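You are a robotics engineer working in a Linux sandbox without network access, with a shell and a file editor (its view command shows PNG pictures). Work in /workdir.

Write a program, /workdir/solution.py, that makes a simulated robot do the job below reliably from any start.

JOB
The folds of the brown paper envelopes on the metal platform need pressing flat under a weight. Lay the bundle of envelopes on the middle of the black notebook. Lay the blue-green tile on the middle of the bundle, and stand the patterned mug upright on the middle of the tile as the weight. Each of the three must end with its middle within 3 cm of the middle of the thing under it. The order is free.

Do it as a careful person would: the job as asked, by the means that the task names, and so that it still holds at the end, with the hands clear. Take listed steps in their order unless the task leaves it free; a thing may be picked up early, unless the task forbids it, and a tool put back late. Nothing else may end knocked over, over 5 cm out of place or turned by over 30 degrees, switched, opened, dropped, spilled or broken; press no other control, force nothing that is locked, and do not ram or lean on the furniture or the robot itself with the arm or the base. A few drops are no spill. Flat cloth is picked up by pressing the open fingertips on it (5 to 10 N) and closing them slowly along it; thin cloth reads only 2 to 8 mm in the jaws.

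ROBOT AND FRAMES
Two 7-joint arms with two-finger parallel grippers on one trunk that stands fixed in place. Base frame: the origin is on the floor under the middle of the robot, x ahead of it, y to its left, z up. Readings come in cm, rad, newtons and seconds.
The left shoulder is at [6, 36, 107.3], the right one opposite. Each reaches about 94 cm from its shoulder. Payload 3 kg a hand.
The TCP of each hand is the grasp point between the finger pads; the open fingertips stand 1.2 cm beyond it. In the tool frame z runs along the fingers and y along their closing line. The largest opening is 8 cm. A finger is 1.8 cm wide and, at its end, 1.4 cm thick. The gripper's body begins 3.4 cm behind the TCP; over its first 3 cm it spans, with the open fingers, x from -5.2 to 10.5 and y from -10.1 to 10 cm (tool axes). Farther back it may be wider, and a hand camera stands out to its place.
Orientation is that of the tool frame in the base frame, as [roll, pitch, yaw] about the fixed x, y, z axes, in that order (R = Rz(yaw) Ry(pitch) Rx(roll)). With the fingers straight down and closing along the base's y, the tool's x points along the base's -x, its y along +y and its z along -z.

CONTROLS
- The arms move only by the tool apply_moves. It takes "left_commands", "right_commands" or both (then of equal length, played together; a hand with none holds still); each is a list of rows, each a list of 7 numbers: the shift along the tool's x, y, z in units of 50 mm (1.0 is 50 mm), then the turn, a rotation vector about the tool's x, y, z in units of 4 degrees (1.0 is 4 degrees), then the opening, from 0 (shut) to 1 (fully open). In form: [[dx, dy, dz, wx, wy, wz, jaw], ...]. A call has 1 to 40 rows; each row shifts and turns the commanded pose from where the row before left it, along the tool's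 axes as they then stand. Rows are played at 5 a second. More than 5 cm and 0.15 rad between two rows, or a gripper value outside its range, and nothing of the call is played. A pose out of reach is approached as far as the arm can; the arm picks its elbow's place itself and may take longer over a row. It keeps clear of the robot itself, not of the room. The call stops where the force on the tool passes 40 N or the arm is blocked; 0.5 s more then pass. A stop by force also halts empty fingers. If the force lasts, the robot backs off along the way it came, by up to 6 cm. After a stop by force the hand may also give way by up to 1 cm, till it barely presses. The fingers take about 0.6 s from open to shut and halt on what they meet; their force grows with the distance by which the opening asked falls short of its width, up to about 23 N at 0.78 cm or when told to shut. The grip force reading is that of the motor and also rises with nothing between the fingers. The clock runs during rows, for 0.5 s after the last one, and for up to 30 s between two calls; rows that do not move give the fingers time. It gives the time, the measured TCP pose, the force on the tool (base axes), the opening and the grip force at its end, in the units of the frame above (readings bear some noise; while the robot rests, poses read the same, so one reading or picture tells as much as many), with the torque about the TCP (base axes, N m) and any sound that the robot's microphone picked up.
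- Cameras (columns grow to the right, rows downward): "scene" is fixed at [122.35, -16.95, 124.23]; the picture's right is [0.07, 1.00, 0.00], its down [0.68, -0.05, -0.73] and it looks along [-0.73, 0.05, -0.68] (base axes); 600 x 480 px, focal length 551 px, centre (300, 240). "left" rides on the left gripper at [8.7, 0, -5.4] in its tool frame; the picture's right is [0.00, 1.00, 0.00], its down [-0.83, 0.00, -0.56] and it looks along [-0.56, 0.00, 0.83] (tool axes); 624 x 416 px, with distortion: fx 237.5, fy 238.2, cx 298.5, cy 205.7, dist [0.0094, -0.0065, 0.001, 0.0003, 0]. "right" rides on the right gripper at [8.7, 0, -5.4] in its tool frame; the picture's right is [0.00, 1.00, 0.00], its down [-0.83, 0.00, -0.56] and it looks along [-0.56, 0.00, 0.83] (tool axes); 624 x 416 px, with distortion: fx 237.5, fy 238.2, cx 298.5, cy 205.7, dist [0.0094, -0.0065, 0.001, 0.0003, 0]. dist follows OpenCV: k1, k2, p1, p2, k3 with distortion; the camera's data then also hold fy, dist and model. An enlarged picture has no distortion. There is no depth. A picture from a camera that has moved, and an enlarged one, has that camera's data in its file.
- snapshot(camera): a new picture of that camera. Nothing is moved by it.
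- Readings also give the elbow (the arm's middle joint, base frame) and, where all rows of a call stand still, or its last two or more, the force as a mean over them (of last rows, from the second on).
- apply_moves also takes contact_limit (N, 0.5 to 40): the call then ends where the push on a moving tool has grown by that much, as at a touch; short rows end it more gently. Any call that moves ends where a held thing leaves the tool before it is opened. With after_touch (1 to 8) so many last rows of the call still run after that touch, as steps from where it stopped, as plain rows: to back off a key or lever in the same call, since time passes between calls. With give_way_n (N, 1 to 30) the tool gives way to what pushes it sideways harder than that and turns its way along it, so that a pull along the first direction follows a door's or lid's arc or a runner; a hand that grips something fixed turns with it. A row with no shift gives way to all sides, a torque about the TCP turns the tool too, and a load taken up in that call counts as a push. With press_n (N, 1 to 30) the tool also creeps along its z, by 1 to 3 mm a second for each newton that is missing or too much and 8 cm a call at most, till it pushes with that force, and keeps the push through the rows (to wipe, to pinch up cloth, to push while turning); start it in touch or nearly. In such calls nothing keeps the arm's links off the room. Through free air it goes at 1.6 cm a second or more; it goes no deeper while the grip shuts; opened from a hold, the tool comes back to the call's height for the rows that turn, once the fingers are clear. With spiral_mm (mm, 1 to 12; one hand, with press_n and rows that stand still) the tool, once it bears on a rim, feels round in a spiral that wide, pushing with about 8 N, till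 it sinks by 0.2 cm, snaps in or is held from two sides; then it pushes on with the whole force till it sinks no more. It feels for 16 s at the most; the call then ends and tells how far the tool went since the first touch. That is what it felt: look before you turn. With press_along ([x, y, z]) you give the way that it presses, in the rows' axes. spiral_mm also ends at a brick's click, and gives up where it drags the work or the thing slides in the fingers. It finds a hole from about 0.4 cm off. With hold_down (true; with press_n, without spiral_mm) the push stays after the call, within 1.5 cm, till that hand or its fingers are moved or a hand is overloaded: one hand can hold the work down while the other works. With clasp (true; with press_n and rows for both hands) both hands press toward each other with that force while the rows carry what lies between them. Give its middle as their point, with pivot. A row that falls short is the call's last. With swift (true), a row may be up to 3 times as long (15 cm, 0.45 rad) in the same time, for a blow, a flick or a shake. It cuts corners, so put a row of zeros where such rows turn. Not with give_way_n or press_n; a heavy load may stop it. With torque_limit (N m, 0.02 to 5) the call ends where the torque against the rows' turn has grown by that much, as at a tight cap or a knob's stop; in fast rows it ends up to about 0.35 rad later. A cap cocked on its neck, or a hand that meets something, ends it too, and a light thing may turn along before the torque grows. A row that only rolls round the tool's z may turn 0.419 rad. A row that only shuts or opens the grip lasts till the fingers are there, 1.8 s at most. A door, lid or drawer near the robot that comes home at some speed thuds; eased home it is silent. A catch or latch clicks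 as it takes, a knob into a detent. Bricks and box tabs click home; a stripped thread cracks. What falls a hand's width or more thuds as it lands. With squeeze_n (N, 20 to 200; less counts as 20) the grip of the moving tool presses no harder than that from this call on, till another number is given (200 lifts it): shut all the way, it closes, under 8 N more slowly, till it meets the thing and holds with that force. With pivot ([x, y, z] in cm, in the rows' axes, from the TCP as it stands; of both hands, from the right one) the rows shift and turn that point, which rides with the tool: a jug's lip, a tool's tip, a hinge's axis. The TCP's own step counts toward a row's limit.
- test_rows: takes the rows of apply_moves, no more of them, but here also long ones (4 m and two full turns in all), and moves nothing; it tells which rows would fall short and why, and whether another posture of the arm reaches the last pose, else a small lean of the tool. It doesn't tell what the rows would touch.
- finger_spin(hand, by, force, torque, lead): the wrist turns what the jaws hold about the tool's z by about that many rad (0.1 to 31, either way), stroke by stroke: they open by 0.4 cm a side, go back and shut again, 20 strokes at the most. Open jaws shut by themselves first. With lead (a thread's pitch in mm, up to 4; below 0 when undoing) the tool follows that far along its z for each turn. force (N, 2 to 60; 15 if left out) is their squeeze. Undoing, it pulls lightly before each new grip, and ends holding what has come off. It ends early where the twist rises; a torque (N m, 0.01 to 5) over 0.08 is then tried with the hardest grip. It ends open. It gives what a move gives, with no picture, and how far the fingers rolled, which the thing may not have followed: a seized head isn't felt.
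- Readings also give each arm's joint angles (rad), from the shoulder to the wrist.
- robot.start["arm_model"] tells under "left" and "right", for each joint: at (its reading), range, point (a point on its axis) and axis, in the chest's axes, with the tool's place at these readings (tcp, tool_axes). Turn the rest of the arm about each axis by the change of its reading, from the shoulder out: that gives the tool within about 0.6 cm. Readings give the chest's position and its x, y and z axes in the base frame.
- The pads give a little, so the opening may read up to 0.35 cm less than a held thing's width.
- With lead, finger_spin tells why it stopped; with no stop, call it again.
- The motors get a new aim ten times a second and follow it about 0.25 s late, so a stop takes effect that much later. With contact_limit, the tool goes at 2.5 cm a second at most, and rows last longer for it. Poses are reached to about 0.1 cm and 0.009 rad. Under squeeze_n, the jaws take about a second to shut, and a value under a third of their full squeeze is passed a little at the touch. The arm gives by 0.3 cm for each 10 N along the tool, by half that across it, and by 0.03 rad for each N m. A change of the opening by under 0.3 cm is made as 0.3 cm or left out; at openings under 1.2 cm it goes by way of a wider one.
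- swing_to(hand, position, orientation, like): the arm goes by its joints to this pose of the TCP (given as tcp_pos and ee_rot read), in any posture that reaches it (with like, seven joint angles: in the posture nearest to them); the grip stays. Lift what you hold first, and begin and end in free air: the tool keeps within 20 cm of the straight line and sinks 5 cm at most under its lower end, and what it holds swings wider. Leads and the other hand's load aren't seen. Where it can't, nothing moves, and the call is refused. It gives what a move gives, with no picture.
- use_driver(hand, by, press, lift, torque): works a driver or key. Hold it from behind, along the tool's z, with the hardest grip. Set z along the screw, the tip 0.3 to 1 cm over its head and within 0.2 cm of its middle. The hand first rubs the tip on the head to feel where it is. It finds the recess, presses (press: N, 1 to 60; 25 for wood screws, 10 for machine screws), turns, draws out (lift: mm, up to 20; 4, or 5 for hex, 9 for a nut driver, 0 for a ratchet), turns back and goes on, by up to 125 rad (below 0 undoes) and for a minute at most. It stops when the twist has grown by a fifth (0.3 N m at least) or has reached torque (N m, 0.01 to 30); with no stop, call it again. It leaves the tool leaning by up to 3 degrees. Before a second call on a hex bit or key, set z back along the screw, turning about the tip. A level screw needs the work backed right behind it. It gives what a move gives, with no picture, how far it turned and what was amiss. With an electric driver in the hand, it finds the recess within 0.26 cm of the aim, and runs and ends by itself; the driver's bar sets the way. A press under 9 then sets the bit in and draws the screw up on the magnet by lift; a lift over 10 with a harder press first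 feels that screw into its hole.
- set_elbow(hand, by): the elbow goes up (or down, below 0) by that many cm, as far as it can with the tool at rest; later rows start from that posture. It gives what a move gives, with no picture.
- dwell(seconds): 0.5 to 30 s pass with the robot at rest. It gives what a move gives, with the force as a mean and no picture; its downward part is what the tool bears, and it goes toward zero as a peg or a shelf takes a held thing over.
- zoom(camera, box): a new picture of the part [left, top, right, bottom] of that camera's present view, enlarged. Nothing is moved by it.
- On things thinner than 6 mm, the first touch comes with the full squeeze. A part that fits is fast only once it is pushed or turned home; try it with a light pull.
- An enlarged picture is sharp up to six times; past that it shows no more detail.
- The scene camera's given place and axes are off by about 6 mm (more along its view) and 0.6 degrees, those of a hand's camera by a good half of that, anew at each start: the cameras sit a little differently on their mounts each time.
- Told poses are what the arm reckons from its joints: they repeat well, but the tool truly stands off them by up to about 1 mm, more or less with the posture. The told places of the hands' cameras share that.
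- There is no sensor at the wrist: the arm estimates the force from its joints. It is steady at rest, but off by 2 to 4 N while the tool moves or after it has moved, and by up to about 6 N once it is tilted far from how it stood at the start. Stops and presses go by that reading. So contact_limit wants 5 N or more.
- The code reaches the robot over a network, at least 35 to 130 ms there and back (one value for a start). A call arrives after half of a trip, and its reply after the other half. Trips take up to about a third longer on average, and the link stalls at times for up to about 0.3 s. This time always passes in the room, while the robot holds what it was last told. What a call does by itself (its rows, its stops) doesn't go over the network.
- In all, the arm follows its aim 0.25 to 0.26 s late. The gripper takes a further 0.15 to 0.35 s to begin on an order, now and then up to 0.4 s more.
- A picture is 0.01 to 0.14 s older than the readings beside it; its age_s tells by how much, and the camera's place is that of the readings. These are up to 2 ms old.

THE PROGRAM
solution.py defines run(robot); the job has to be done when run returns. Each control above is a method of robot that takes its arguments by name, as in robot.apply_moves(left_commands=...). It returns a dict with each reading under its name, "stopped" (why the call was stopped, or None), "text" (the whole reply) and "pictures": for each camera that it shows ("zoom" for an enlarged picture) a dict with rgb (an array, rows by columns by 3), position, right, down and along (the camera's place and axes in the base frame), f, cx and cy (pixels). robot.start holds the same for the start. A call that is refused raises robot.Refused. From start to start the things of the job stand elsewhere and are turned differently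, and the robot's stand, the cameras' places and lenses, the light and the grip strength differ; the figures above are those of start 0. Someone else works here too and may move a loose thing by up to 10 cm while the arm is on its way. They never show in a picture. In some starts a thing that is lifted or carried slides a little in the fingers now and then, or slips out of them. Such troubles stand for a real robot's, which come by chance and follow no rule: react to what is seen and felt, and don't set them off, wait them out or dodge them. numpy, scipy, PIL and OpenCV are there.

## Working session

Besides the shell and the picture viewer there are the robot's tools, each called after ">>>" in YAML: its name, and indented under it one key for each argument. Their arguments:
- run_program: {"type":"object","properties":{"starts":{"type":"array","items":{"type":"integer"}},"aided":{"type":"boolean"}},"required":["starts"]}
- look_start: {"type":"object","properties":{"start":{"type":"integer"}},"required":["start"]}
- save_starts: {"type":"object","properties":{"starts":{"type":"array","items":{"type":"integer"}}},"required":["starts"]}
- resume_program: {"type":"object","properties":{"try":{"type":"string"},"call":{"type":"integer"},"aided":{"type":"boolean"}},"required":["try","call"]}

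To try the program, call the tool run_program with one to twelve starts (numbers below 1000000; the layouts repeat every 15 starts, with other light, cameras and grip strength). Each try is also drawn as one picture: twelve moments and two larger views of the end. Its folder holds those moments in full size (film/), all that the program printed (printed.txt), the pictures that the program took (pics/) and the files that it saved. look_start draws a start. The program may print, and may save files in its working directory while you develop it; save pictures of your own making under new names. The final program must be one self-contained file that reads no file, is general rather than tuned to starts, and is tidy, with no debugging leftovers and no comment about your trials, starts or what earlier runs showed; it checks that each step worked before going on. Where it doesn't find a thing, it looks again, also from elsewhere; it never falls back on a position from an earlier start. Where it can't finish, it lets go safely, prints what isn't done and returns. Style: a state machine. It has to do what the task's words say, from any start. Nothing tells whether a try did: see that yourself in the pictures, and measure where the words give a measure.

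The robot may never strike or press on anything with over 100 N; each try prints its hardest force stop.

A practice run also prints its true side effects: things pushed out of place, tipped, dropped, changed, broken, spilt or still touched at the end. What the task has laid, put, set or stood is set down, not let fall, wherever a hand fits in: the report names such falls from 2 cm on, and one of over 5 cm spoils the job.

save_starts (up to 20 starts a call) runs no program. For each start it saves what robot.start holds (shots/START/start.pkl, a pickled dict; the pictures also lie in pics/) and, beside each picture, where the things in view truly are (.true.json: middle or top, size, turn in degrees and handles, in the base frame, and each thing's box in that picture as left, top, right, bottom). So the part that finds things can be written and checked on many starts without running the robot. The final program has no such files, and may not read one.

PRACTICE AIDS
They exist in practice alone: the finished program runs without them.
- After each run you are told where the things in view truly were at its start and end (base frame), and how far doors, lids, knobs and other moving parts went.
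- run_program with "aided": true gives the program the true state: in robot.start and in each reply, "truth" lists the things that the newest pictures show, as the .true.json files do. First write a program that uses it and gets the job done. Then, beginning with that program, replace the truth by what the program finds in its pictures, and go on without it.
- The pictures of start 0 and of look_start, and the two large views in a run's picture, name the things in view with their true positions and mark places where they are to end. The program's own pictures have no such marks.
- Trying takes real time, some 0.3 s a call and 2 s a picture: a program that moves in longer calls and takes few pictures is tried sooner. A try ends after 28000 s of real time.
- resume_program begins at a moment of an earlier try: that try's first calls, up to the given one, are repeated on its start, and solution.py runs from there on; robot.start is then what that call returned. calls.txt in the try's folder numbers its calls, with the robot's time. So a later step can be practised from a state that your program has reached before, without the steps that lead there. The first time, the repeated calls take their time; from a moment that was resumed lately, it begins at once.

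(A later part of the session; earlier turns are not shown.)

```bash
cd /workdir/dev; cat c_arms.py d_plan.py
```

```text
# ---------------------------------------------------------------- arms

ROW_SHIFT, ROW_TURN, MAX_ROWS = 5.0, np.radians(4), 40
FAST, CAREFUL, CREEP = 3.0, 0.5, 0.15  # cm a row
TOUCH_FORCE = 7.0


class Arms:
    """Moves the hands to poses and keeps the newest readings."""

    def __init__(self, robot):
        self.robot = robot
        self.readings = robot.start
        self.opening = {hand: min(self.width(hand), JAW_MAX) for hand in HANDS}

    def tool(self, hand):
        return pose(self.readings[hand + "_tcp_pos"], *self.readings[hand + "_ee_rot"])

    def width(self, hand):
        return self.readings[hand + "_gripper_width"]

    def force(self, hand):
        return np.array(self.readings[hand + "_ft_force"])

    def picture(self, camera):
        return self.robot.snapshot(camera=camera)["pictures"][camera]

    def follow(self, paths, **options):
        """Play each hand's list of poses, from the first on. True if nothing stopped it."""
        rows = {hand: [[*(local_points(a, b[:3, 3]) / ROW_SHIFT).tolist(),
                        *(turn_between(a, b) / ROW_TURN).tolist(), self.opening[hand] / JAW_MAX]
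                       for a, b in zip(path, path[1:])] for hand, path in paths.items()}
        for first in range(0, max(map(len, rows.values())), MAX_ROWS):
            commands = {hand + "_commands": rows[hand][first:first + MAX_ROWS] for hand in rows}
            self.readings = self.robot.apply_moves(**commands, **options)
            if self.readings["stopped"]:
                return False
        return True

    def go(self, targets, step=FAST, **options):
        """Move hands straight to poses, turning the way their wrists allow. True if they got there."""
        def coordinates(hand, tool):
            roll, pitch, yaw = Rotation.from_matrix(tool[:3, :3]).as_euler("xyz")
            easy = easy_heading(hand, tool[:3, 3])
            return np.array([*tool[:3, 3], roll % (2 * np.pi), pitch, easy + wrap(yaw - easy)])

        ends = {hand: (coordinates(hand, self.tool(hand)), coordinates(hand, target))
                for hand, target in targets.items()}
        count = max(int(max(np.linalg.norm((b - a)[:3]) / step, np.abs(b - a)[3:].sum() / 0.13)) + 1
                    for a, b in ends.values())
        paths = {hand: [pose(c[:3], *c[3:]) for c in np.linspace(a, b, count + 1)]
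                 for hand, (a, b) in ends.items()}
        return self.follow(paths, **options) and self.shortfall(targets) < 0.7

    def shortfall(self, targets):
        return max(np.linalg.norm(self.tool(hand)[:3, 3] - target[:3, 3])
                   + 5 * max(np.linalg.norm(turn_between(self.tool(hand), target)) - 0.03, 0)
                   for hand, target in targets.items())

    def shift(self, hands, shift, step=FAST, **options):
        return self.go({hand: shifted(self.tool(hand), shift) for hand in hands}, step, **options)

    def hold_still(self, hands, rows, **options):
        return self.follow({hand: [self.tool(hand)] * (rows + 1) for hand in hands}, **options)

    def set_jaws(self, hands, opening):
        self.opening.update({hand: opening for hand in hands})
        self.hold_still(hands, 5)

    def lower(self, targets, beyond=0.0):
        """Creep down to the targets, and at most `beyond` them, until a touch.

        A touch well above them counts only if it repeats. Returns the hands' height over the targets.
        """
        def height():
            return min(self.tool(hand)[2, 3] - target[2, 3] for hand, target in targets.items())

        for _ in range(3):
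            before = height()
            self.go({hand: shifted(target, -beyond * UP) for hand, target in targets.items()},
                    CREEP, contact_limit=TOUCH_FORCE)
            if not self.readings["stopped"] or height() < 0.35 or height() > before - 0.15:
                break
        return height()

    def pivot(self):
        """The point between the hands, as apply_moves takes it."""
        return (local_points(self.tool("right"), self.tool("left")[:3, 3]) / 2).tolist()

    def squeeze(self):
        """The force with which the hands press toward each other."""
        line = self.tool("left")[:3, 3] - self.tool("right")[:3, 3]
        return (self.force("left") - self.force("right")) @ line / np.linalg.norm(line) / 2

    def span(self):
        return np.linalg.norm(self.tool("left")[:3, 3] - self.tool("right")[:3, 3])

    def move_load(self, hands, start, end, step, **options):
        """Take what the hands hold from one of its poses to another. True if nothing stopped it."""
        count = int(max(np.linalg.norm(end[:3, 3] - start[:3, 3]) / step,
                        np.linalg.norm(turn_between(start, end)) / (0.06 * step))) + 1
        middle = np.mean([self.tool(hand)[:3, 3] for hand in hands], 0)
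        paths = {}
        for hand in hands:
            tool = self.tool(hand)
            grip = np.linalg.inv(start) @ shifted(tool, middle - tool[:3, 3])
            paths[hand] = [blend(start, end, share) @ grip for share in np.linspace(0, 1, count + 1)]
        if len(hands) == 2:
            options["pivot"] = self.pivot()
        return self.follow(paths, **options)


# ---------------------------------------------------------------- planning

CORNER_OPENING, CORNER_GAP = 3.0, 0.7
MUG_OPENING, MUG_GRIP_DEPTH, MUG_LEAN = 3.2, 2.3, np.radians(6.5)
TIP_CLEARANCE = 0.12
CARRY_CLEARANCE = {BUNDLE: 0.9, TILE: 0.9, MUG: 1.4}
LEAST_ROOM, LEAST_REACH = 0.25, 1.5


@dataclass
class Grip:
    """How a thing is held: tool poses in the thing's frame, when holding and when open round it."""
    holding: dict
    around: dict
    opening: float
    cost: float


@dataclass
class Plan:
    """One thing to be carried, or slid along the platform, from its place to a goal."""
    name: str
    grip: Grip
    start: np.ndarray
    goal: np.ndarray
    carry_z: float = 0.0
    score: float = 0.0
    hands: tuple = field(init=False)

    def __post_init__(self):
        self.hands = tuple(self.grip.holding)

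    def raised(self, place):
        return pose((*place[:2, 3], self.carry_z), yaw=yaw_of(place))


def tips_at(point, heading, lean, tool_x=0.0):
    """Tool pose with the fingertips' line at `tool_x` over a point and their lowest edge at its height."""
    tool = tool_down((0, 0, 0), heading, lean)
    tool[:3, 3] = point - tool[:3, :3] @ [tool_x, 0, TIP]
    tool[2, 3] = point[2] + TIP * np.cos(lean) + FINGER_HALF_WIDTH * abs(np.sin(lean))
    return tool


def bundle_grips():
    """Each hand straddles one of two opposite corners, so that the pads bear on the sides."""
    for corner, lean in itertools.product(corners(BUNDLE, TIP_CLEARANCE), np.radians([8, 16])):
        holding, around = {}, {}
        for hand in HANDS:
            apex = corner * [SIDE[hand], SIDE[hand], 1]
            outward = np.sign(apex) * [1, 1, 0] / np.sqrt(2)
            heading = np.arctan2(outward[1], outward[0])
            holding[hand] = tips_at(apex - outward * CORNER_OPENING / 2, heading, lean, -FINGER_HALF_WIDTH)
            around[hand] = shifted(holding[hand], outward * CORNER_GAP * np.sqrt(2))
        yield Grip(holding, around, CORNER_OPENING, 2 * lean)


def tile_grips():
    """Across the width; a shallow grip serves where the tile leans on something."""
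    for hand, offset, rise, heading, lean in itertools.product(
            HANDS, (0, -2, 2, -3.5, 3.5), (0, 0.25), (0, np.pi), np.radians([0, 10, 20, -10])):
        tool = {hand: tips_at(np.array([offset, 0, TIP_CLEARANCE + rise]), heading, lean)}
        yield Grip(tool, tool, JAW_MAX, 0.4 * abs(offset) + 15 * rise + 2 * abs(lean) + 0.5 * (lean < 0))


def mug_grips():
    """One finger inside the rim and one outside; the lean makes the mug hang upright."""
    for hand, bearing, way in itertools.product(HANDS, np.radians(np.arange(70, 291, 22)), (1, -1)):
        wall = pose(yaw=bearing) @ pose((MUG_RADIUS - 0.3, 0, SIZE[MUG][2]), pitch=MUG_LEAN)
        tool = {hand: wall @ tool_down((0, 0, -MUG_GRIP_DEPTH), way * np.pi / 2)}
        yield Grip(tool, tool, MUG_OPENING, 0.3 * abs(bearing - np.pi))


def sliding_grips(name, place):
    """Upright fingertips on top of a flat thing, round its middle or near one of its edges."""
    length, width, height = SIZE[name]
    spots = [(0, 0)] + [(x * (length / 2 - 3.0), y * (width / 2 - 1.3)) for x, y in lattice((-1, 0, 1), (-1, 1), [0])[:, :2]]
    for hand, spot, quarter, lean in itertools.product(HANDS, spots, range(4), np.radians([0, 15])):
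        middle = spot == (0, 0)
        if middle or quarter % 2:
            tool = tips_at(carry_points(place, (*spot, height)), yaw_of(place) + quarter * np.pi / 2, lean)
            tools = {hand: np.linalg.inv(place) @ tool}
            yield Grip(tools, tools, width / 2 if middle else 1.5, 2 * lean + 2 * (not middle) + 0.1 * abs(spot[0]))


GRIPS = {BUNDLE: list(bundle_grips()), TILE: list(tile_grips()), MUG: list(mug_grips())}


def bare_spot(platform, things):
    """A hand, and a pose in which its shut fingers touch the platform well clear of the things."""
    options = []
    for hand, spot in itertools.product(HANDS, lattice(np.arange(-27, 28, 3), (-8, -4, 0, 4, 8), [0])):
        point = carry_points(platform, spot)
        tool = tips_at(point, easy_heading(hand, point), 0.0)
        room = clearance(carry_points(tool, hand_points(0.0)), things)
        options.append((min(room, 6.0) + min(reach_margin(hand, tool), 8.0) + 0.02 * SIDE[hand] * point[1], hand, tool))
    return max(options, key=lambda option: option[0])[1:]


class Planner:
    """Chooses grips and goals that the arms reach and that keep clear of the other things."""

    def __init__(self, platform, things, name):
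        self.platform, self.name, self.place = platform, name, things[name]
        self.others = {other: place for other, place in things.items() if other != name}
        self.body = body_points(name)

    def resting(self, x, y, yaw):
        return at_rest(self.name, x, y, yaw, self.others, self.platform[2, 3])

    def ease(self, grip, places):
        """How well the hands fit round the thing at these places; -inf if they do not."""
        points = hand_points(grip.opening)
        room = reach = np.inf
        for place in places:
            tools = {hand: place @ tool for hand, tool in grip.around.items()}
            if len(tools) == 2 and tools["left"][1, 3] - tools["right"][1, 3] < 9:
                return -np.inf
            for hand, tool in tools.items():
                reach = min(reach, reach_margin(hand, tool))
                spots = carry_points(tool, points)
                room = min(room, clearance(spots, self.others) if spots[:, 2].min() > self.platform[2, 3] - 0.05 else 0.0)
            if room < LEAST_ROOM or reach < LEAST_REACH:
                return -np.inf
        return 1.5 * min(room, 2.0) + 0.5 * min(reach, 5.0) + 0.03 * min(reach, 20.0) - grip.cost

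    def best_ease(self, place):
        return max(self.ease(grip, [place]) for grip in GRIPS[self.name])

    def goals_on(self, base):
        """Poses on the middle of the thing below, each with the cost of lying that way."""
        x, y = base[:2, 3]
        for turn in np.radians(np.arange(-180, 180, 10)):
            yaw = yaw_of(base) + turn
            if self.name == MUG:
                # Both the cup's axis and the middle of cup and handle end near the tile's middle.
                yield self.resting(x - 0.8 * np.cos(yaw), y - 0.8 * np.sin(yaw), yaw), 0.3 * abs(np.sin(turn))
            else:
                yield self.resting(x, y, yaw), (1.5 * abs(np.sin(turn)) if self.name == TILE else 0.0)

    def goals_aside(self):
        """Free poses on the bare platform, the roomiest first."""
        spots = []
        for spot, turn in itertools.product(lattice(np.arange(-28, 29, 4), (-6, -3, 0, 3, 6), [0]), (0, 0.6, -0.6)):
            goal = pose(carry_points(self.platform, spot), yaw=yaw_of(self.place) + turn)
            room = min(clearance(carry_points(goal, self.body), self.others), clearance(goal[None, :3, 3], self.others))
            if room > 1.0:
                spots.append((goal, 0.03 * apart(goal, self.place) - 0.4 * min(room, 12.0)))
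        return sorted(spots, key=lambda spot: spot[1])[:25]

    def carry(self, goals, grips=None):
        """The best way to carry the thing to one of the goals, or None."""
        grips = [grip for grip in grips or GRIPS[self.name] if self.ease(grip, [self.place]) > -np.inf]
        flats = [carry_points(place, corners(other, SIZE[other][2]))[:, 2].max()
                 for other, place in self.others.items() if other != MUG]
        carry_z = max(self.place[2, 3], *flats) + CARRY_CLEARANCE[self.name]
        best = None
        for goal, cost in goals:
            turn = abs(wrap(yaw_of(goal) - yaw_of(self.place)))
            if turn > np.radians(100):
                continue
            ends = [pose((*place[:2, 3], carry_z), yaw=yaw_of(place)) for place in (self.place, goal)]
            way = [blend(*ends, share) for share in np.linspace(0, 1, 7)]
            room = min(clearance(carry_points(place, self.body), self.others) for place in way[1:])
            if room < LEAST_ROOM:
                continue
            for grip in grips:
                score = self.ease(grip, [goal, self.place, *way[1:]]) + min(room, 2.0) - cost - 0.4 * turn
                if score > (best.score if best else -np.inf):
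                    best = Plan(self.name, grip, self.place, goal, carry_z, score)
        return best

    def room_on_platform(self, points):
        """Least level distance of points from the other things, however high the points are."""
        return clearance(points * [1, 1, 0] + self.platform[2, 3] * UP, self.others)

    def slide(self):
        """The best short slide along the platform after which the thing can be gripped, or None.

        The fingers press only over the bare platform, or they would drag along what lies under the thing.
        """
        def room_at(place):
            return self.room_on_platform(carry_points(place, self.body))

        pressings = []
        for grip in sliding_grips(self.name, self.place):
            tips = carry_points(self.place @ next(iter(grip.around.values())), lattice([0], (-1, 1), [0]) * grip.opening / 2 + TIP * UP)
            if self.room_on_platform(tips) > 1.5 and self.ease(grip, [self.place]) > -np.inf:
                pressings.append((grip, tips[:, 2].mean() - self.platform[2, 3]))
        options = []
        for length, direction, turn in itertools.product((2, 3.5, 5, 7, 10, 14), np.radians(np.arange(0, 360, 30)),
                                                         np.radians([0, 15, -15])):
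            step = length * np.array([np.cos(direction), np.sin(direction), 0])
            goal = shifted(self.place, step) @ pose(yaw=turn)
            spot = local_points(self.platform, goal[:3, 3])
            if box_distance(spot, *np.array(SIZE[PLATFORM][:2]) / 2) > -6.0 or room_at(goal) < 0.5:
                continue
            way = [room_at(blend(self.place, goal, share)) for share in (0.15, 0.3, 0.5, 0.75)]
            if min(way) >= min(room_at(self.place), 0.5) - 0.05:
                ease = self.best_ease(self.resting(*goal[:2, 3], yaw_of(goal)))
                options.append((ease - 0.2 * length - 2 * abs(turn) - 0.05 * abs(spot[1]), step, turn))
        for score, step, turn in sorted(options, key=lambda option: -option[0])[:10]:
            goal = shifted(self.place, step)
            goal[:3, :3] = pose(yaw=turn)[:3, :3] @ goal[:3, :3]
            way = [blend(self.place, goal, share) for share in (0, 0.5, 1)]
            ease, grip = max(((self.ease(grip, way) - 4 * height, grip) for grip, height in pressings),
                             key=lambda option: option[0], default=(-np.inf, None))
            if score + ease > -np.inf:
                return Plan(self.name, grip, self.place, goal)
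        return None
```

```bash
cd /workdir/dev; cat e_job.py; cat y_inject.py z_debug.py
```

```text
# ---------------------------------------------------------------- the job

GOOD_OFFSET, FAIR_OFFSET, ALLOWED_OFFSET = 1.6, 2.5, 3.0
TRAVEL_HEIGHT, HOVER_HEIGHT = 19.0, 3.5
CLASP_FORCE, SLIDE_FORCE = 11.0, 8.0
TOUCH_GAP = 0.07  # how far over a surface the fingertips read after a touch
LEG = {BUNDLE: 7.0, TILE: 10.0, MUG: 6.0}
MAX_LEGS, MAX_TRIES, MAX_STATES = 30, 12, 400


class Job:
    """The state machine. Each state is a method that returns the next one, or None at the end."""

    def __init__(self, robot):
        self.arms = Arms(robot)
        self.eyes = Eyes(self.arms)
        self.felt = None  # the point at which the platform's height was felt
        self.plan = None
        self.load = None  # the pose of the thing in the hands, while there is one
        self.span = 0.0
        self.tries = dict.fromkeys(SIZE, 0)
        self.trouble = "too many steps were needed"

    def run(self):
        state = self.calibrate
        for _ in range(MAX_STATES):
            try:
                state = state()
            except self.arms.robot.Refused as refusal:
                print("A move was refused:", refusal)
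                state = self.set_down if self.load is not None and state != self.set_down else self.withdraw
            if state is None:
                return
        self.give_up()

    # ---- states

    def calibrate(self):
        """Raise the hands and find how their cameras sit."""
        self.arms.go(self.overview(48, 20))
        self.eyes.calibrate()
        return self.find_platform

    def find_platform(self):
        """Look at the space ahead of the robot, from further places if need be."""
        for ahead, aside in ((48, 20), (42, 30), (56, 16)):
            self.arms.go(self.overview(ahead, aside))
            if self.eyes.find_platform():
                return self.survey
        return self.fail("the platform was not found")

    def survey(self):
        """Find all four things from above the platform, from further places if need be."""
        missing = set(STACK)
        for spread, back, height in ((17, 10, 36), (21, 4, 32), (15, 16, 31), (25, 10, 39), (17, 10, 36)):
            self.arms.opening.update(dict.fromkeys(HANDS, JAW_MAX))
            self.arms.go({hand: self.viewpoint(hand, spread, back, height) for hand in HANDS})
            missing -= self.eyes.look(STACK)
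            if not missing:
                return self.choose if self.eyes.handle_known() else self.find_handle
        return self.fail("not found: " + ", ".join(sorted(missing)))

    def find_handle(self):
        """Look at the mug from several sides, until it is clear which way its handle points."""
        middle = self.eyes.things[MUG][:3, 3]
        hand = "left" if middle[1] > 0 else "right"
        self.make_way([hand])
        for turn in np.radians([-60, 60, 0, -110, 110]):
            heading = easy_heading(hand, middle) + turn
            tool = tool_down(middle + [11 * np.cos(heading), 11 * np.sin(heading), 25], heading)
            if reach_margin(hand, tool) > LEAST_REACH and self.arms.go({hand: tool}):
                self.eyes.look([MUG])
                if self.eyes.handle_known():
                    break
        return self.choose

    def feel_platform(self):
        """Touch a bare spot of the platform, which tells its height better than the cameras do."""
        arms = self.arms
        self.tries[PLATFORM] += 1
        if self.tries[PLATFORM] > MAX_TRIES:
            return self.fail("the platform's height could not be felt")
        hand, tool = bare_spot(self.eyes.platform, self.eyes.things)
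        self.make_way([hand])
        arms.opening[hand] = 1.5
        if not arms.go({hand: self.at_travel_height(tool)}) or self.something_moved([MUG]):
            return self.withdraw
        arms.go({hand: shifted(tool, 3.0 * UP)}, 1.5)
        arms.go({hand: shifted(tool, 2.5 * UP)}, CAREFUL)
        rise = arms.lower({hand: tool}, 2.5)
        if arms.readings["stopped"] and abs(rise) < 2.3:
            self.eyes.correct_level(rise - TOUCH_GAP)
            self.felt = carry_points(arms.tool(hand), [(0, 0, TIP)])
        return self.withdraw

    def choose(self):
        """Plan the next step for the lowest thing that is not yet where it belongs."""
        things = self.eyes.things
        name = next((name for name in STACK[1:] if not self.in_place(name)), None)
        if name is None:
            return self.finish
        if self.felt is None or not self.plan and clearance(self.felt, things) < 1.5:
            return self.feel_platform
        self.tries[name] += 1
        if self.tries[name] > MAX_TRIES:
            return self.fail(f"the {name} could not be put in place")
        covers = self.lying_on(name) or [other for other in self.lying_on(self.below(name)) if other == MUG != name]
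        planner = Planner(self.eyes.platform, things, covers[-1] if covers else name)
        goals = planner.goals_aside() if covers else planner.goals_on(things[self.below(name)])
        self.plan = planner.carry(goals)
        if not self.plan and planner.name != MUG and planner.best_ease(planner.place) == -np.inf:
            self.plan = planner.slide()
        if not self.plan and planner.name != MUG:
            planner = Planner(self.eyes.platform, things, MUG)
            self.plan = planner.carry(planner.goals_aside())
        return self.approach if self.plan else self.fail(f"there is no room to move the {name}")

    def approach(self):
        """Hover over the grip and look again from close by, until the thing stays where it was seen."""
        plan, arms = self.plan, self.arms
        self.make_way(plan.hands)
        arms.opening.update(dict.fromkeys(plan.hands, plan.grip.opening))
        if not arms.go({hand: self.at_travel_height(tool) for hand, tool in self.open_poses().items()}):
            return self.withdraw
        for height in (HOVER_HEIGHT + 4, HOVER_HEIGHT, HOVER_HEIGHT):
            if not self.confirm():
                return self.withdraw
            depth = MUG_GRIP_DEPTH if plan.name == MUG else 0.0
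            if not arms.go(self.open_poses(height + depth), 1.5):
                return self.withdraw
        if not self.confirm():
            return self.withdraw
        return self.grip if plan.carry_z else self.slide

    def grip(self):
        """Come down round the thing and take hold of it."""
        plan, arms = self.plan, self.arms
        free = TIP + MUG_GRIP_DEPTH if plan.name == MUG else SIZE[plan.name][2]
        arms.go(self.open_poses(free + 0.7), 1.0)
        arms.go(self.open_poses(free + 0.5), CAREFUL)
        if plan.name == MUG:
            if arms.lower(self.open_poses()) > 0.5:
                return self.withdraw
        else:
            rise = arms.lower(self.open_poses(), 0.4)
            if rise > 0.35:
                return self.withdraw
            arms.go(self.open_poses(max(rise + 0.05, -0.1)), CAREFUL)
        if plan.name == BUNDLE:
            self.clasp()
        else:
            arms.set_jaws(plan.hands, SIZE[TILE][1] - 1.2 if plan.name == TILE else 0.0)
        if not self.holding():
            return self.release
        self.load = plan.start
        return self.carry

    def carry(self):
        """Lift the thing just clear of the others and take it over its goal in short legs."""
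        plan = self.plan
        marks = wall_marks(self.eyes.view(plan.hands[0]), self.load) if plan.name == MUG else None
        for _ in range(MAX_LEGS):
            over_goal = plan.raised(plan.goal)
            way = max(apart(self.load, over_goal), 10 * np.linalg.norm(turn_between(self.load, over_goal)))
            if self.load[2, 3] < plan.carry_z - 0.1:
                went = self.move_load(plan.raised(self.load), CAREFUL)
            elif way > 0.3:
                went = self.move_load(blend(self.load, over_goal, 1 / np.ceil(way / LEG[plan.name])), 1.0)
            else:
                break
            if not went:
                break
            if plan.name == MUG:
                sag = mug_sag(self.eyes.view(plan.hands[0]), self.load, marks)
                self.load = shifted(self.load, -sag * (sag > 0.25) * UP)
            self.watch_way()
        return self.set_down

    def set_down(self):
        """Lower the thing until it bears on what is under it."""
        rest = self.under_load()
        self.eyes.expect(self.plan.name, rest)
        if self.holding():
            drop = self.load[2, 3] - rest[2, 3]
            self.arms.lower({hand: shifted(self.arms.tool(hand), -drop * UP) for hand in self.plan.hands}, 1.5)
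        return self.release

    def release(self):
        plan, arms = self.plan, self.arms
        self.load = None
        if plan.name == BUNDLE:
            arms.go({hand: shifted(arms.tool(hand) @ pose((1.2, 0, 0)), 0.3 * UP) for hand in HANDS}, 0.3)
        else:
            arms.set_jaws(plan.hands, plan.grip.opening)
        return self.withdraw

    def slide(self):
        """Draw a flat thing to a place with room for the fingers, with the fingertips on top of it."""
        plan, arms = self.plan, self.arms
        arms.go(self.open_poses(0.8), 1.0)
        if abs(arms.lower(self.open_poses(), 0.8)) < 0.6:
            arms.shift(plan.hands, -0.2 * UP, CREEP)
            arms.move_load(plan.hands, plan.start, plan.goal, 0.4, press_n=SLIDE_FORCE)
        return self.withdraw

    def withdraw(self):
        self.lift_hands()
        return self.survey

    def finish(self):
        print("Done; offsets in cm:", ", ".join(f"{name} {self.offset(name):.1f}" for name in STACK[1:]))

    def give_up(self):
        if self.load is not None:
            self.set_down()
            self.release()
        self.lift_hands()
        undone = [name for name in STACK[1:] if not self.offset(name) < ALLOWED_OFFSET]
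        print(f"Stopped: {self.trouble}. Not seen in place: {', '.join(undone) or 'nothing'}.")

    # ---- what the states share

    def fail(self, trouble):
        self.trouble = trouble
        return self.give_up

    @staticmethod
    def below(name):
        return STACK[STACK.index(name) - 1]

    def lying_on(self, name):
        things = self.eyes.things
        return [other for other in STACK[STACK.index(name) + 1:]
                if len(overlap(other, things[other], name, things[name]))]

    def offset(self, name):
        """How far a thing's middle is from that of the thing that belongs under it."""
        things, below = self.eyes.things, self.below(name)
        if name not in things or below not in things or things[name][2, 2] < np.cos(0.09):
            return np.inf
        middles = [things[name]]
        if name == MUG:
            middles.append(things[MUG] @ pose(((HANDLE_REACH - MUG_RADIUS) / 2, 0, 0)))
        return max(apart(middle, things[below]) for middle in middles)

    def in_place(self, name):
        settled = name == MUG or self.lying_on(name) or self.tries[name] >= MAX_TRIES - 2
        return self.offset(name) < (FAIR_OFFSET if settled else GOOD_OFFSET)

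    @staticmethod
    def overview(ahead, aside):
        return {hand: tool_down((ahead, aside * SIDE[hand], 100), np.pi, -0.2) for hand in HANDS}

    def viewpoint(self, hand, spread, back, height):
        """A pose from which a hand's camera looks down on its half of the platform."""
        platform = self.eyes.platform
        position = carry_points(platform, (-SIDE[hand] * spread, 8.0 - back, height - 3.0))
        return tool_down(position, yaw_of(platform) - np.pi / 2, -0.2)

    def make_way(self, busy):
        """Take the other hand out of the way, with its camera turned to the platform."""
        for hand in set(HANDS) - set(busy):
            position = np.array([48.0, 46.0 * SIDE[hand], self.eyes.platform[2, 3] + 32.0])
            away = position - self.eyes.platform[:3, 3]
            self.arms.go({hand: tool_down(position, np.arctan2(away[1], away[0]), 0.25)})

    def at_travel_height(self, tool):
        return shifted(tool, max(self.eyes.platform[2, 3] + TRAVEL_HEIGHT - tool[2, 3], 0.0) * UP)

    def lift_hands(self):
        if self.eyes.platform is None:
            return
        low = [hand for hand in HANDS if self.arms.tool(hand)[2, 3] < self.eyes.platform[2, 3] + TRAVEL_HEIGHT - 1]
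        if low:
            self.arms.go({hand: self.arms.tool(hand) @ pose((0, 0, -1.5)) for hand in low}, CAREFUL)
            self.arms.shift(low, 2.5 * UP, 0.8)
            self.arms.go({hand: self.at_travel_height(self.arms.tool(hand)) for hand in low})

    def open_poses(self, height=0.0):
        """The planned poses of the open hands round the thing, raised along its own z."""
        raised = self.plan.start @ pose((0, 0, height))
        return {hand: raised @ tool for hand, tool in self.plan.grip.around.items()}

    def something_moved(self, names):
        before = dict(self.eyes.things)
        return any(apart(before[name], self.eyes.things[name]) > MOVED for name in self.eyes.look(roughly=names))

    def confirm(self):
        """Look again and aim at the thing anew. False if it is lost or something has been moved."""
        plan, before = self.plan, dict(self.eyes.things)
        seen = self.eyes.look([plan.name], [MUG], NEAR_SLACK)
        if plan.name not in seen or any(apart(before[name], self.eyes.things[name]) > MOVED for name in seen):
            return False
        plan.start = self.eyes.things[plan.name]
        return True

    def clasp(self):
        """Close the hands on the bundle's corners till they press on it."""
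        arms, grip = self.arms, self.plan.grip
        closer = {hand: shifted(arms.tool(hand), 0.8 * self.plan.start[:3, :3]
                                @ (grip.holding[hand] - grip.around[hand])[:3, 3]) for hand in HANDS}
        arms.go(closer, 0.2, contact_limit=TOUCH_FORCE)
        for _ in range(3):
            arms.hold_still(HANDS, 8, clasp=True, press_n=CLASP_FORCE, pivot=arms.pivot())
            if arms.squeeze() > 0.6 * CLASP_FORCE:
                break
        self.span = np.linalg.norm((grip.holding["left"] - grip.holding["right"])[:3, 3])

    def holding(self):
        arms, name = self.arms, self.plan.name
        if name == BUNDLE:
            return arms.squeeze() > 4.0 and abs(arms.span() - self.span) < 1.2
        width = arms.width(self.plan.hands[0])
        return abs(width - SIZE[TILE][1]) < 0.45 if name == TILE else 0.15 < width < 1.3

    def move_load(self, end, step):
        """One leg of a carry. True if it went through and the thing is still held."""
        hands, arms = self.plan.hands, self.arms
        options = dict(clasp=True, press_n=CLASP_FORCE) if len(hands) == 2 else {}
        went = arms.move_load(hands, self.load, end, step, **options)
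        self.load = end
        return went and self.holding()

    def watch_way(self):
        """Look at the other things, and choose the goal anew if one of them was moved."""
        plan, eyes = self.plan, self.eyes
        eyes.expect(plan.name, self.load)
        below = self.below(plan.name)
        on_stack = apart(eyes.things[below], plan.goal) < MOVED
        if apart(self.load, plan.goal) > 4.0 and self.something_moved({below, MUG} - {plan.name}):
            planner = Planner(eyes.platform, {**eyes.things, plan.name: self.under_load()}, plan.name)
            goals = planner.goals_on(eyes.things[below]) if on_stack else planner.goals_aside()
            anew = planner.carry(goals, [plan.grip]) or planner.carry(planner.goals_aside(), [plan.grip])
            plan.goal = anew.goal if anew else plan.start

    def under_load(self):
        """The pose in which the load would rest if it were lowered here."""
        return self.eyes.resting(self.plan.name, self.load[:3, 3], yaw_of(self.load))


def run(robot):
    Job(robot).run()

RNG=np.random.default_rng(); INJ=dict(left=COUNT,on=False)
_choose=Job.choose; _set_down=Job.set_down
def choose(self):
    n=_choose(self); p=self.plan; INJ['on']=False
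    if n==self.approach and p.name==INJECT and p.carry_z and INJ['left'] and apart(p.goal,self.eyes.things[self.below(p.name)])<2:
        u=unit((p.start-p.goal)[:3,3]*[1,1,0]); d=RNG.uniform(*RANGE); a=RNG.normal(0,0.25)
        p.goal=shifted(p.goal,d*pose(yaw=a)[:3,:3]@u); INJ['on']=True; dprint('INJECT',d,desc(p.goal))
    return n
def set_down(self):
    if INJ['on'] and self.holding():
        INJ['left']-=1; INJ['on']=False
        if DROP: self.eyes.expect(self.plan.name,self.under_load()); return self.release
    return _set_down(self)
Job.choose=choose; Job.set_down=set_down


import pickle, time
np.set_printoptions(precision=2, suppress=True, linewidth=200)
LOG=[]; PICS={}
import builtins
def dprint(*a):
    with open('trace.txt','a') as f: builtins.print(*a,file=f)
STATE=['']
def desc(T): return '(%.1f %.1f %.1f y%.0f t%.0f)'%(*T[:3,3],np.degrees(yaw_of(T)),np.degrees(np.arccos(min(1,abs(T[2,2])))))
TRUTH={}
TRUE_NAME = {'notebook':NOTEBOOK, 'bundle of envelopes':BUNDLE, 'glazed tile':TILE, 'patterned mug':MUG}
def picture(self,c):
    r=self.robot.snapshot(camera=c); PICS[c]=r['pictures'][c]
    tr=r.get('truth',[])
    for t in (tr['things'] if isinstance(tr,dict) else tr):
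        if t['name'] in TRUE_NAME: TRUTH[TRUE_NAME[t['name']]]=t
    return PICS[c]
Arms.picture=picture
def err(k,T):
    if k not in TRUTH: return ''
    t=TRUTH[k]; c=carry_points(T,(1.95*(k==MUG),0,SIZE[k][2]/2)); d=c-t['centre']
    dy=np.degrees(wrap(yaw_of(T)-np.radians(t['yaw'])+(np.pi/2 if k==NOTEBOOK else 0),2*np.pi if k==MUG else np.pi))
    dt=np.degrees(np.arccos(min(1,T[2,2])))-t['tilt']
    return '{OFF %.1f %.1f %.1f y%.0f t%.0f}'%(*d,dy,dt) if np.linalg.norm(d)>0.7 or abs(dy)>(12 if k==MUG else 4) or abs(dt)>4 else ''
_sag=mug_sag
def mug_sag(*a):
    r=_sag(*a); dprint('    sag',np.array(DEBUG['sag']),err(MUG,shifted(a[1],-r*UP))); return r
_look=Eyes.look
def look(self,closely=(),roughly=(),slack=0.0):
    names=[k for k in STACK if k in (*closely,*roughly)]
    pre=dict(things=dict(self.things),votes=dict(self.votes),platform=self.platform,mount=dict(self.mount),references=self.references)
    DEBUG.clear(); TRUTH.clear(); seen=_look(self,closely,roughly,slack)
    LOG.append(dict(pics=dict(PICS),names=names,closely=closely,roughly=roughly,slack=slack,truth=dict(TRUTH),pre=pre,things=dict(self.things),state=STATE[0],readings={k:v for k,v in self.arms.readings.items() if k not in('pictures','truth')}))
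    s='    look%d '%(len(LOG)-1)+' '.join((k[0]+(desc(self.things[k]) if k not in pre['things'] or np.abs(pre['things'][k]-self.things[k]).max()>1e-3 else '=') if k in seen else k[0]+'?')+(err(k,self.things[k]) if k in self.things else '') for k in names)
    if 'rim' in DEBUG: s+=' rim '+' '.join('%.2f@%d'%(a[0],a[2]) for a in DEBUG['rim'])
    if 'handle' in DEBUG:
        v=DEBUG['handle']; s+=' handle %.1f/%.1f'%(v.max(),v[np.abs(wrap(BEARINGS-BEARINGS[v.argmax()]))>0.5].max())
    dprint(s)
    return seen
Eyes.look=look
def traced(name):
    f=getattr(Job,name)
    def g(self):
        STATE[0]=name; t0=time.process_time()
        n=f(self)
        s='[%s] t=%.0f cpu=%.1f -> %s'%(name,self.arms.readings['t'],time.process_time()-t0,getattr(n,'__name__',None))
        if name in('find_platform','feel_platform') and self.eyes.platform is not None: s+=' %s z=%.2f'%(desc(self.eyes.platform),self.eyes.platform[2,3])
        if name=='calibrate': s+=str(self.eyes.mount)
        if name=='choose' and self.plan and n==self.approach:
            p=self.plan; s+=' %s %s %s goal%s score %.1f '%(p.name,p.hands,'carry' if p.carry_z else 'SLIDE',desc(p.goal),p.score)+' '.join(desc(p.start@t) for t in p.grip.holding.values())
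        dprint(s)
        return n
    g.__name__=name
    setattr(Job,name,g)
for n in 'calibrate find_platform survey find_handle feel_platform choose approach grip carry set_down release slide withdraw'.split(): traced(n)
_follow=Arms.follow
def follow(self,paths,**o):
    ok=_follow(self,paths,**o); r=self.readings
    extra=[l for l in r['text'].split('\n') if not l.startswith(('left_','right_','left joints','right joints','chest','t:','stop'))]
    if STATE[0] in('grip','carry','set_down','slide','feel_platform') or not ok or extra:
        dprint('     ',' | '.join('%s %s F%s w%.2f'%(h[0],r[h+'_tcp_pos'],r[h+'_ft_force'],r[h+'_gripper_width']) for h in paths),('sq %.1f span %.2f'%(self.squeeze(),self.span()) if len(paths)==2 else ''),(r['stopped'] or '')[:110].replace('the force on the tool changed by as much as was asked','TOUCH').split('; the comm')[0],'NOTE '+str(extra) if extra else '')
    return ok
Arms.follow=follow
_go=Arms.go
def go(self,t,*a,**o):
    ok=_go(self,t,*a,**o)
    if not ok and not self.readings['stopped']: dprint('      SHORT',self.shortfall(t),{h:(desc(x),desc(self.tool(h)),self.readings[h+'_joint angles']) for h,x in t.items()})
    return ok
Arms.go=go
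def run(robot):
    try: Job(robot).run()
    finally: pickle.dump(LOG,open('log.pkl','wb'))
```

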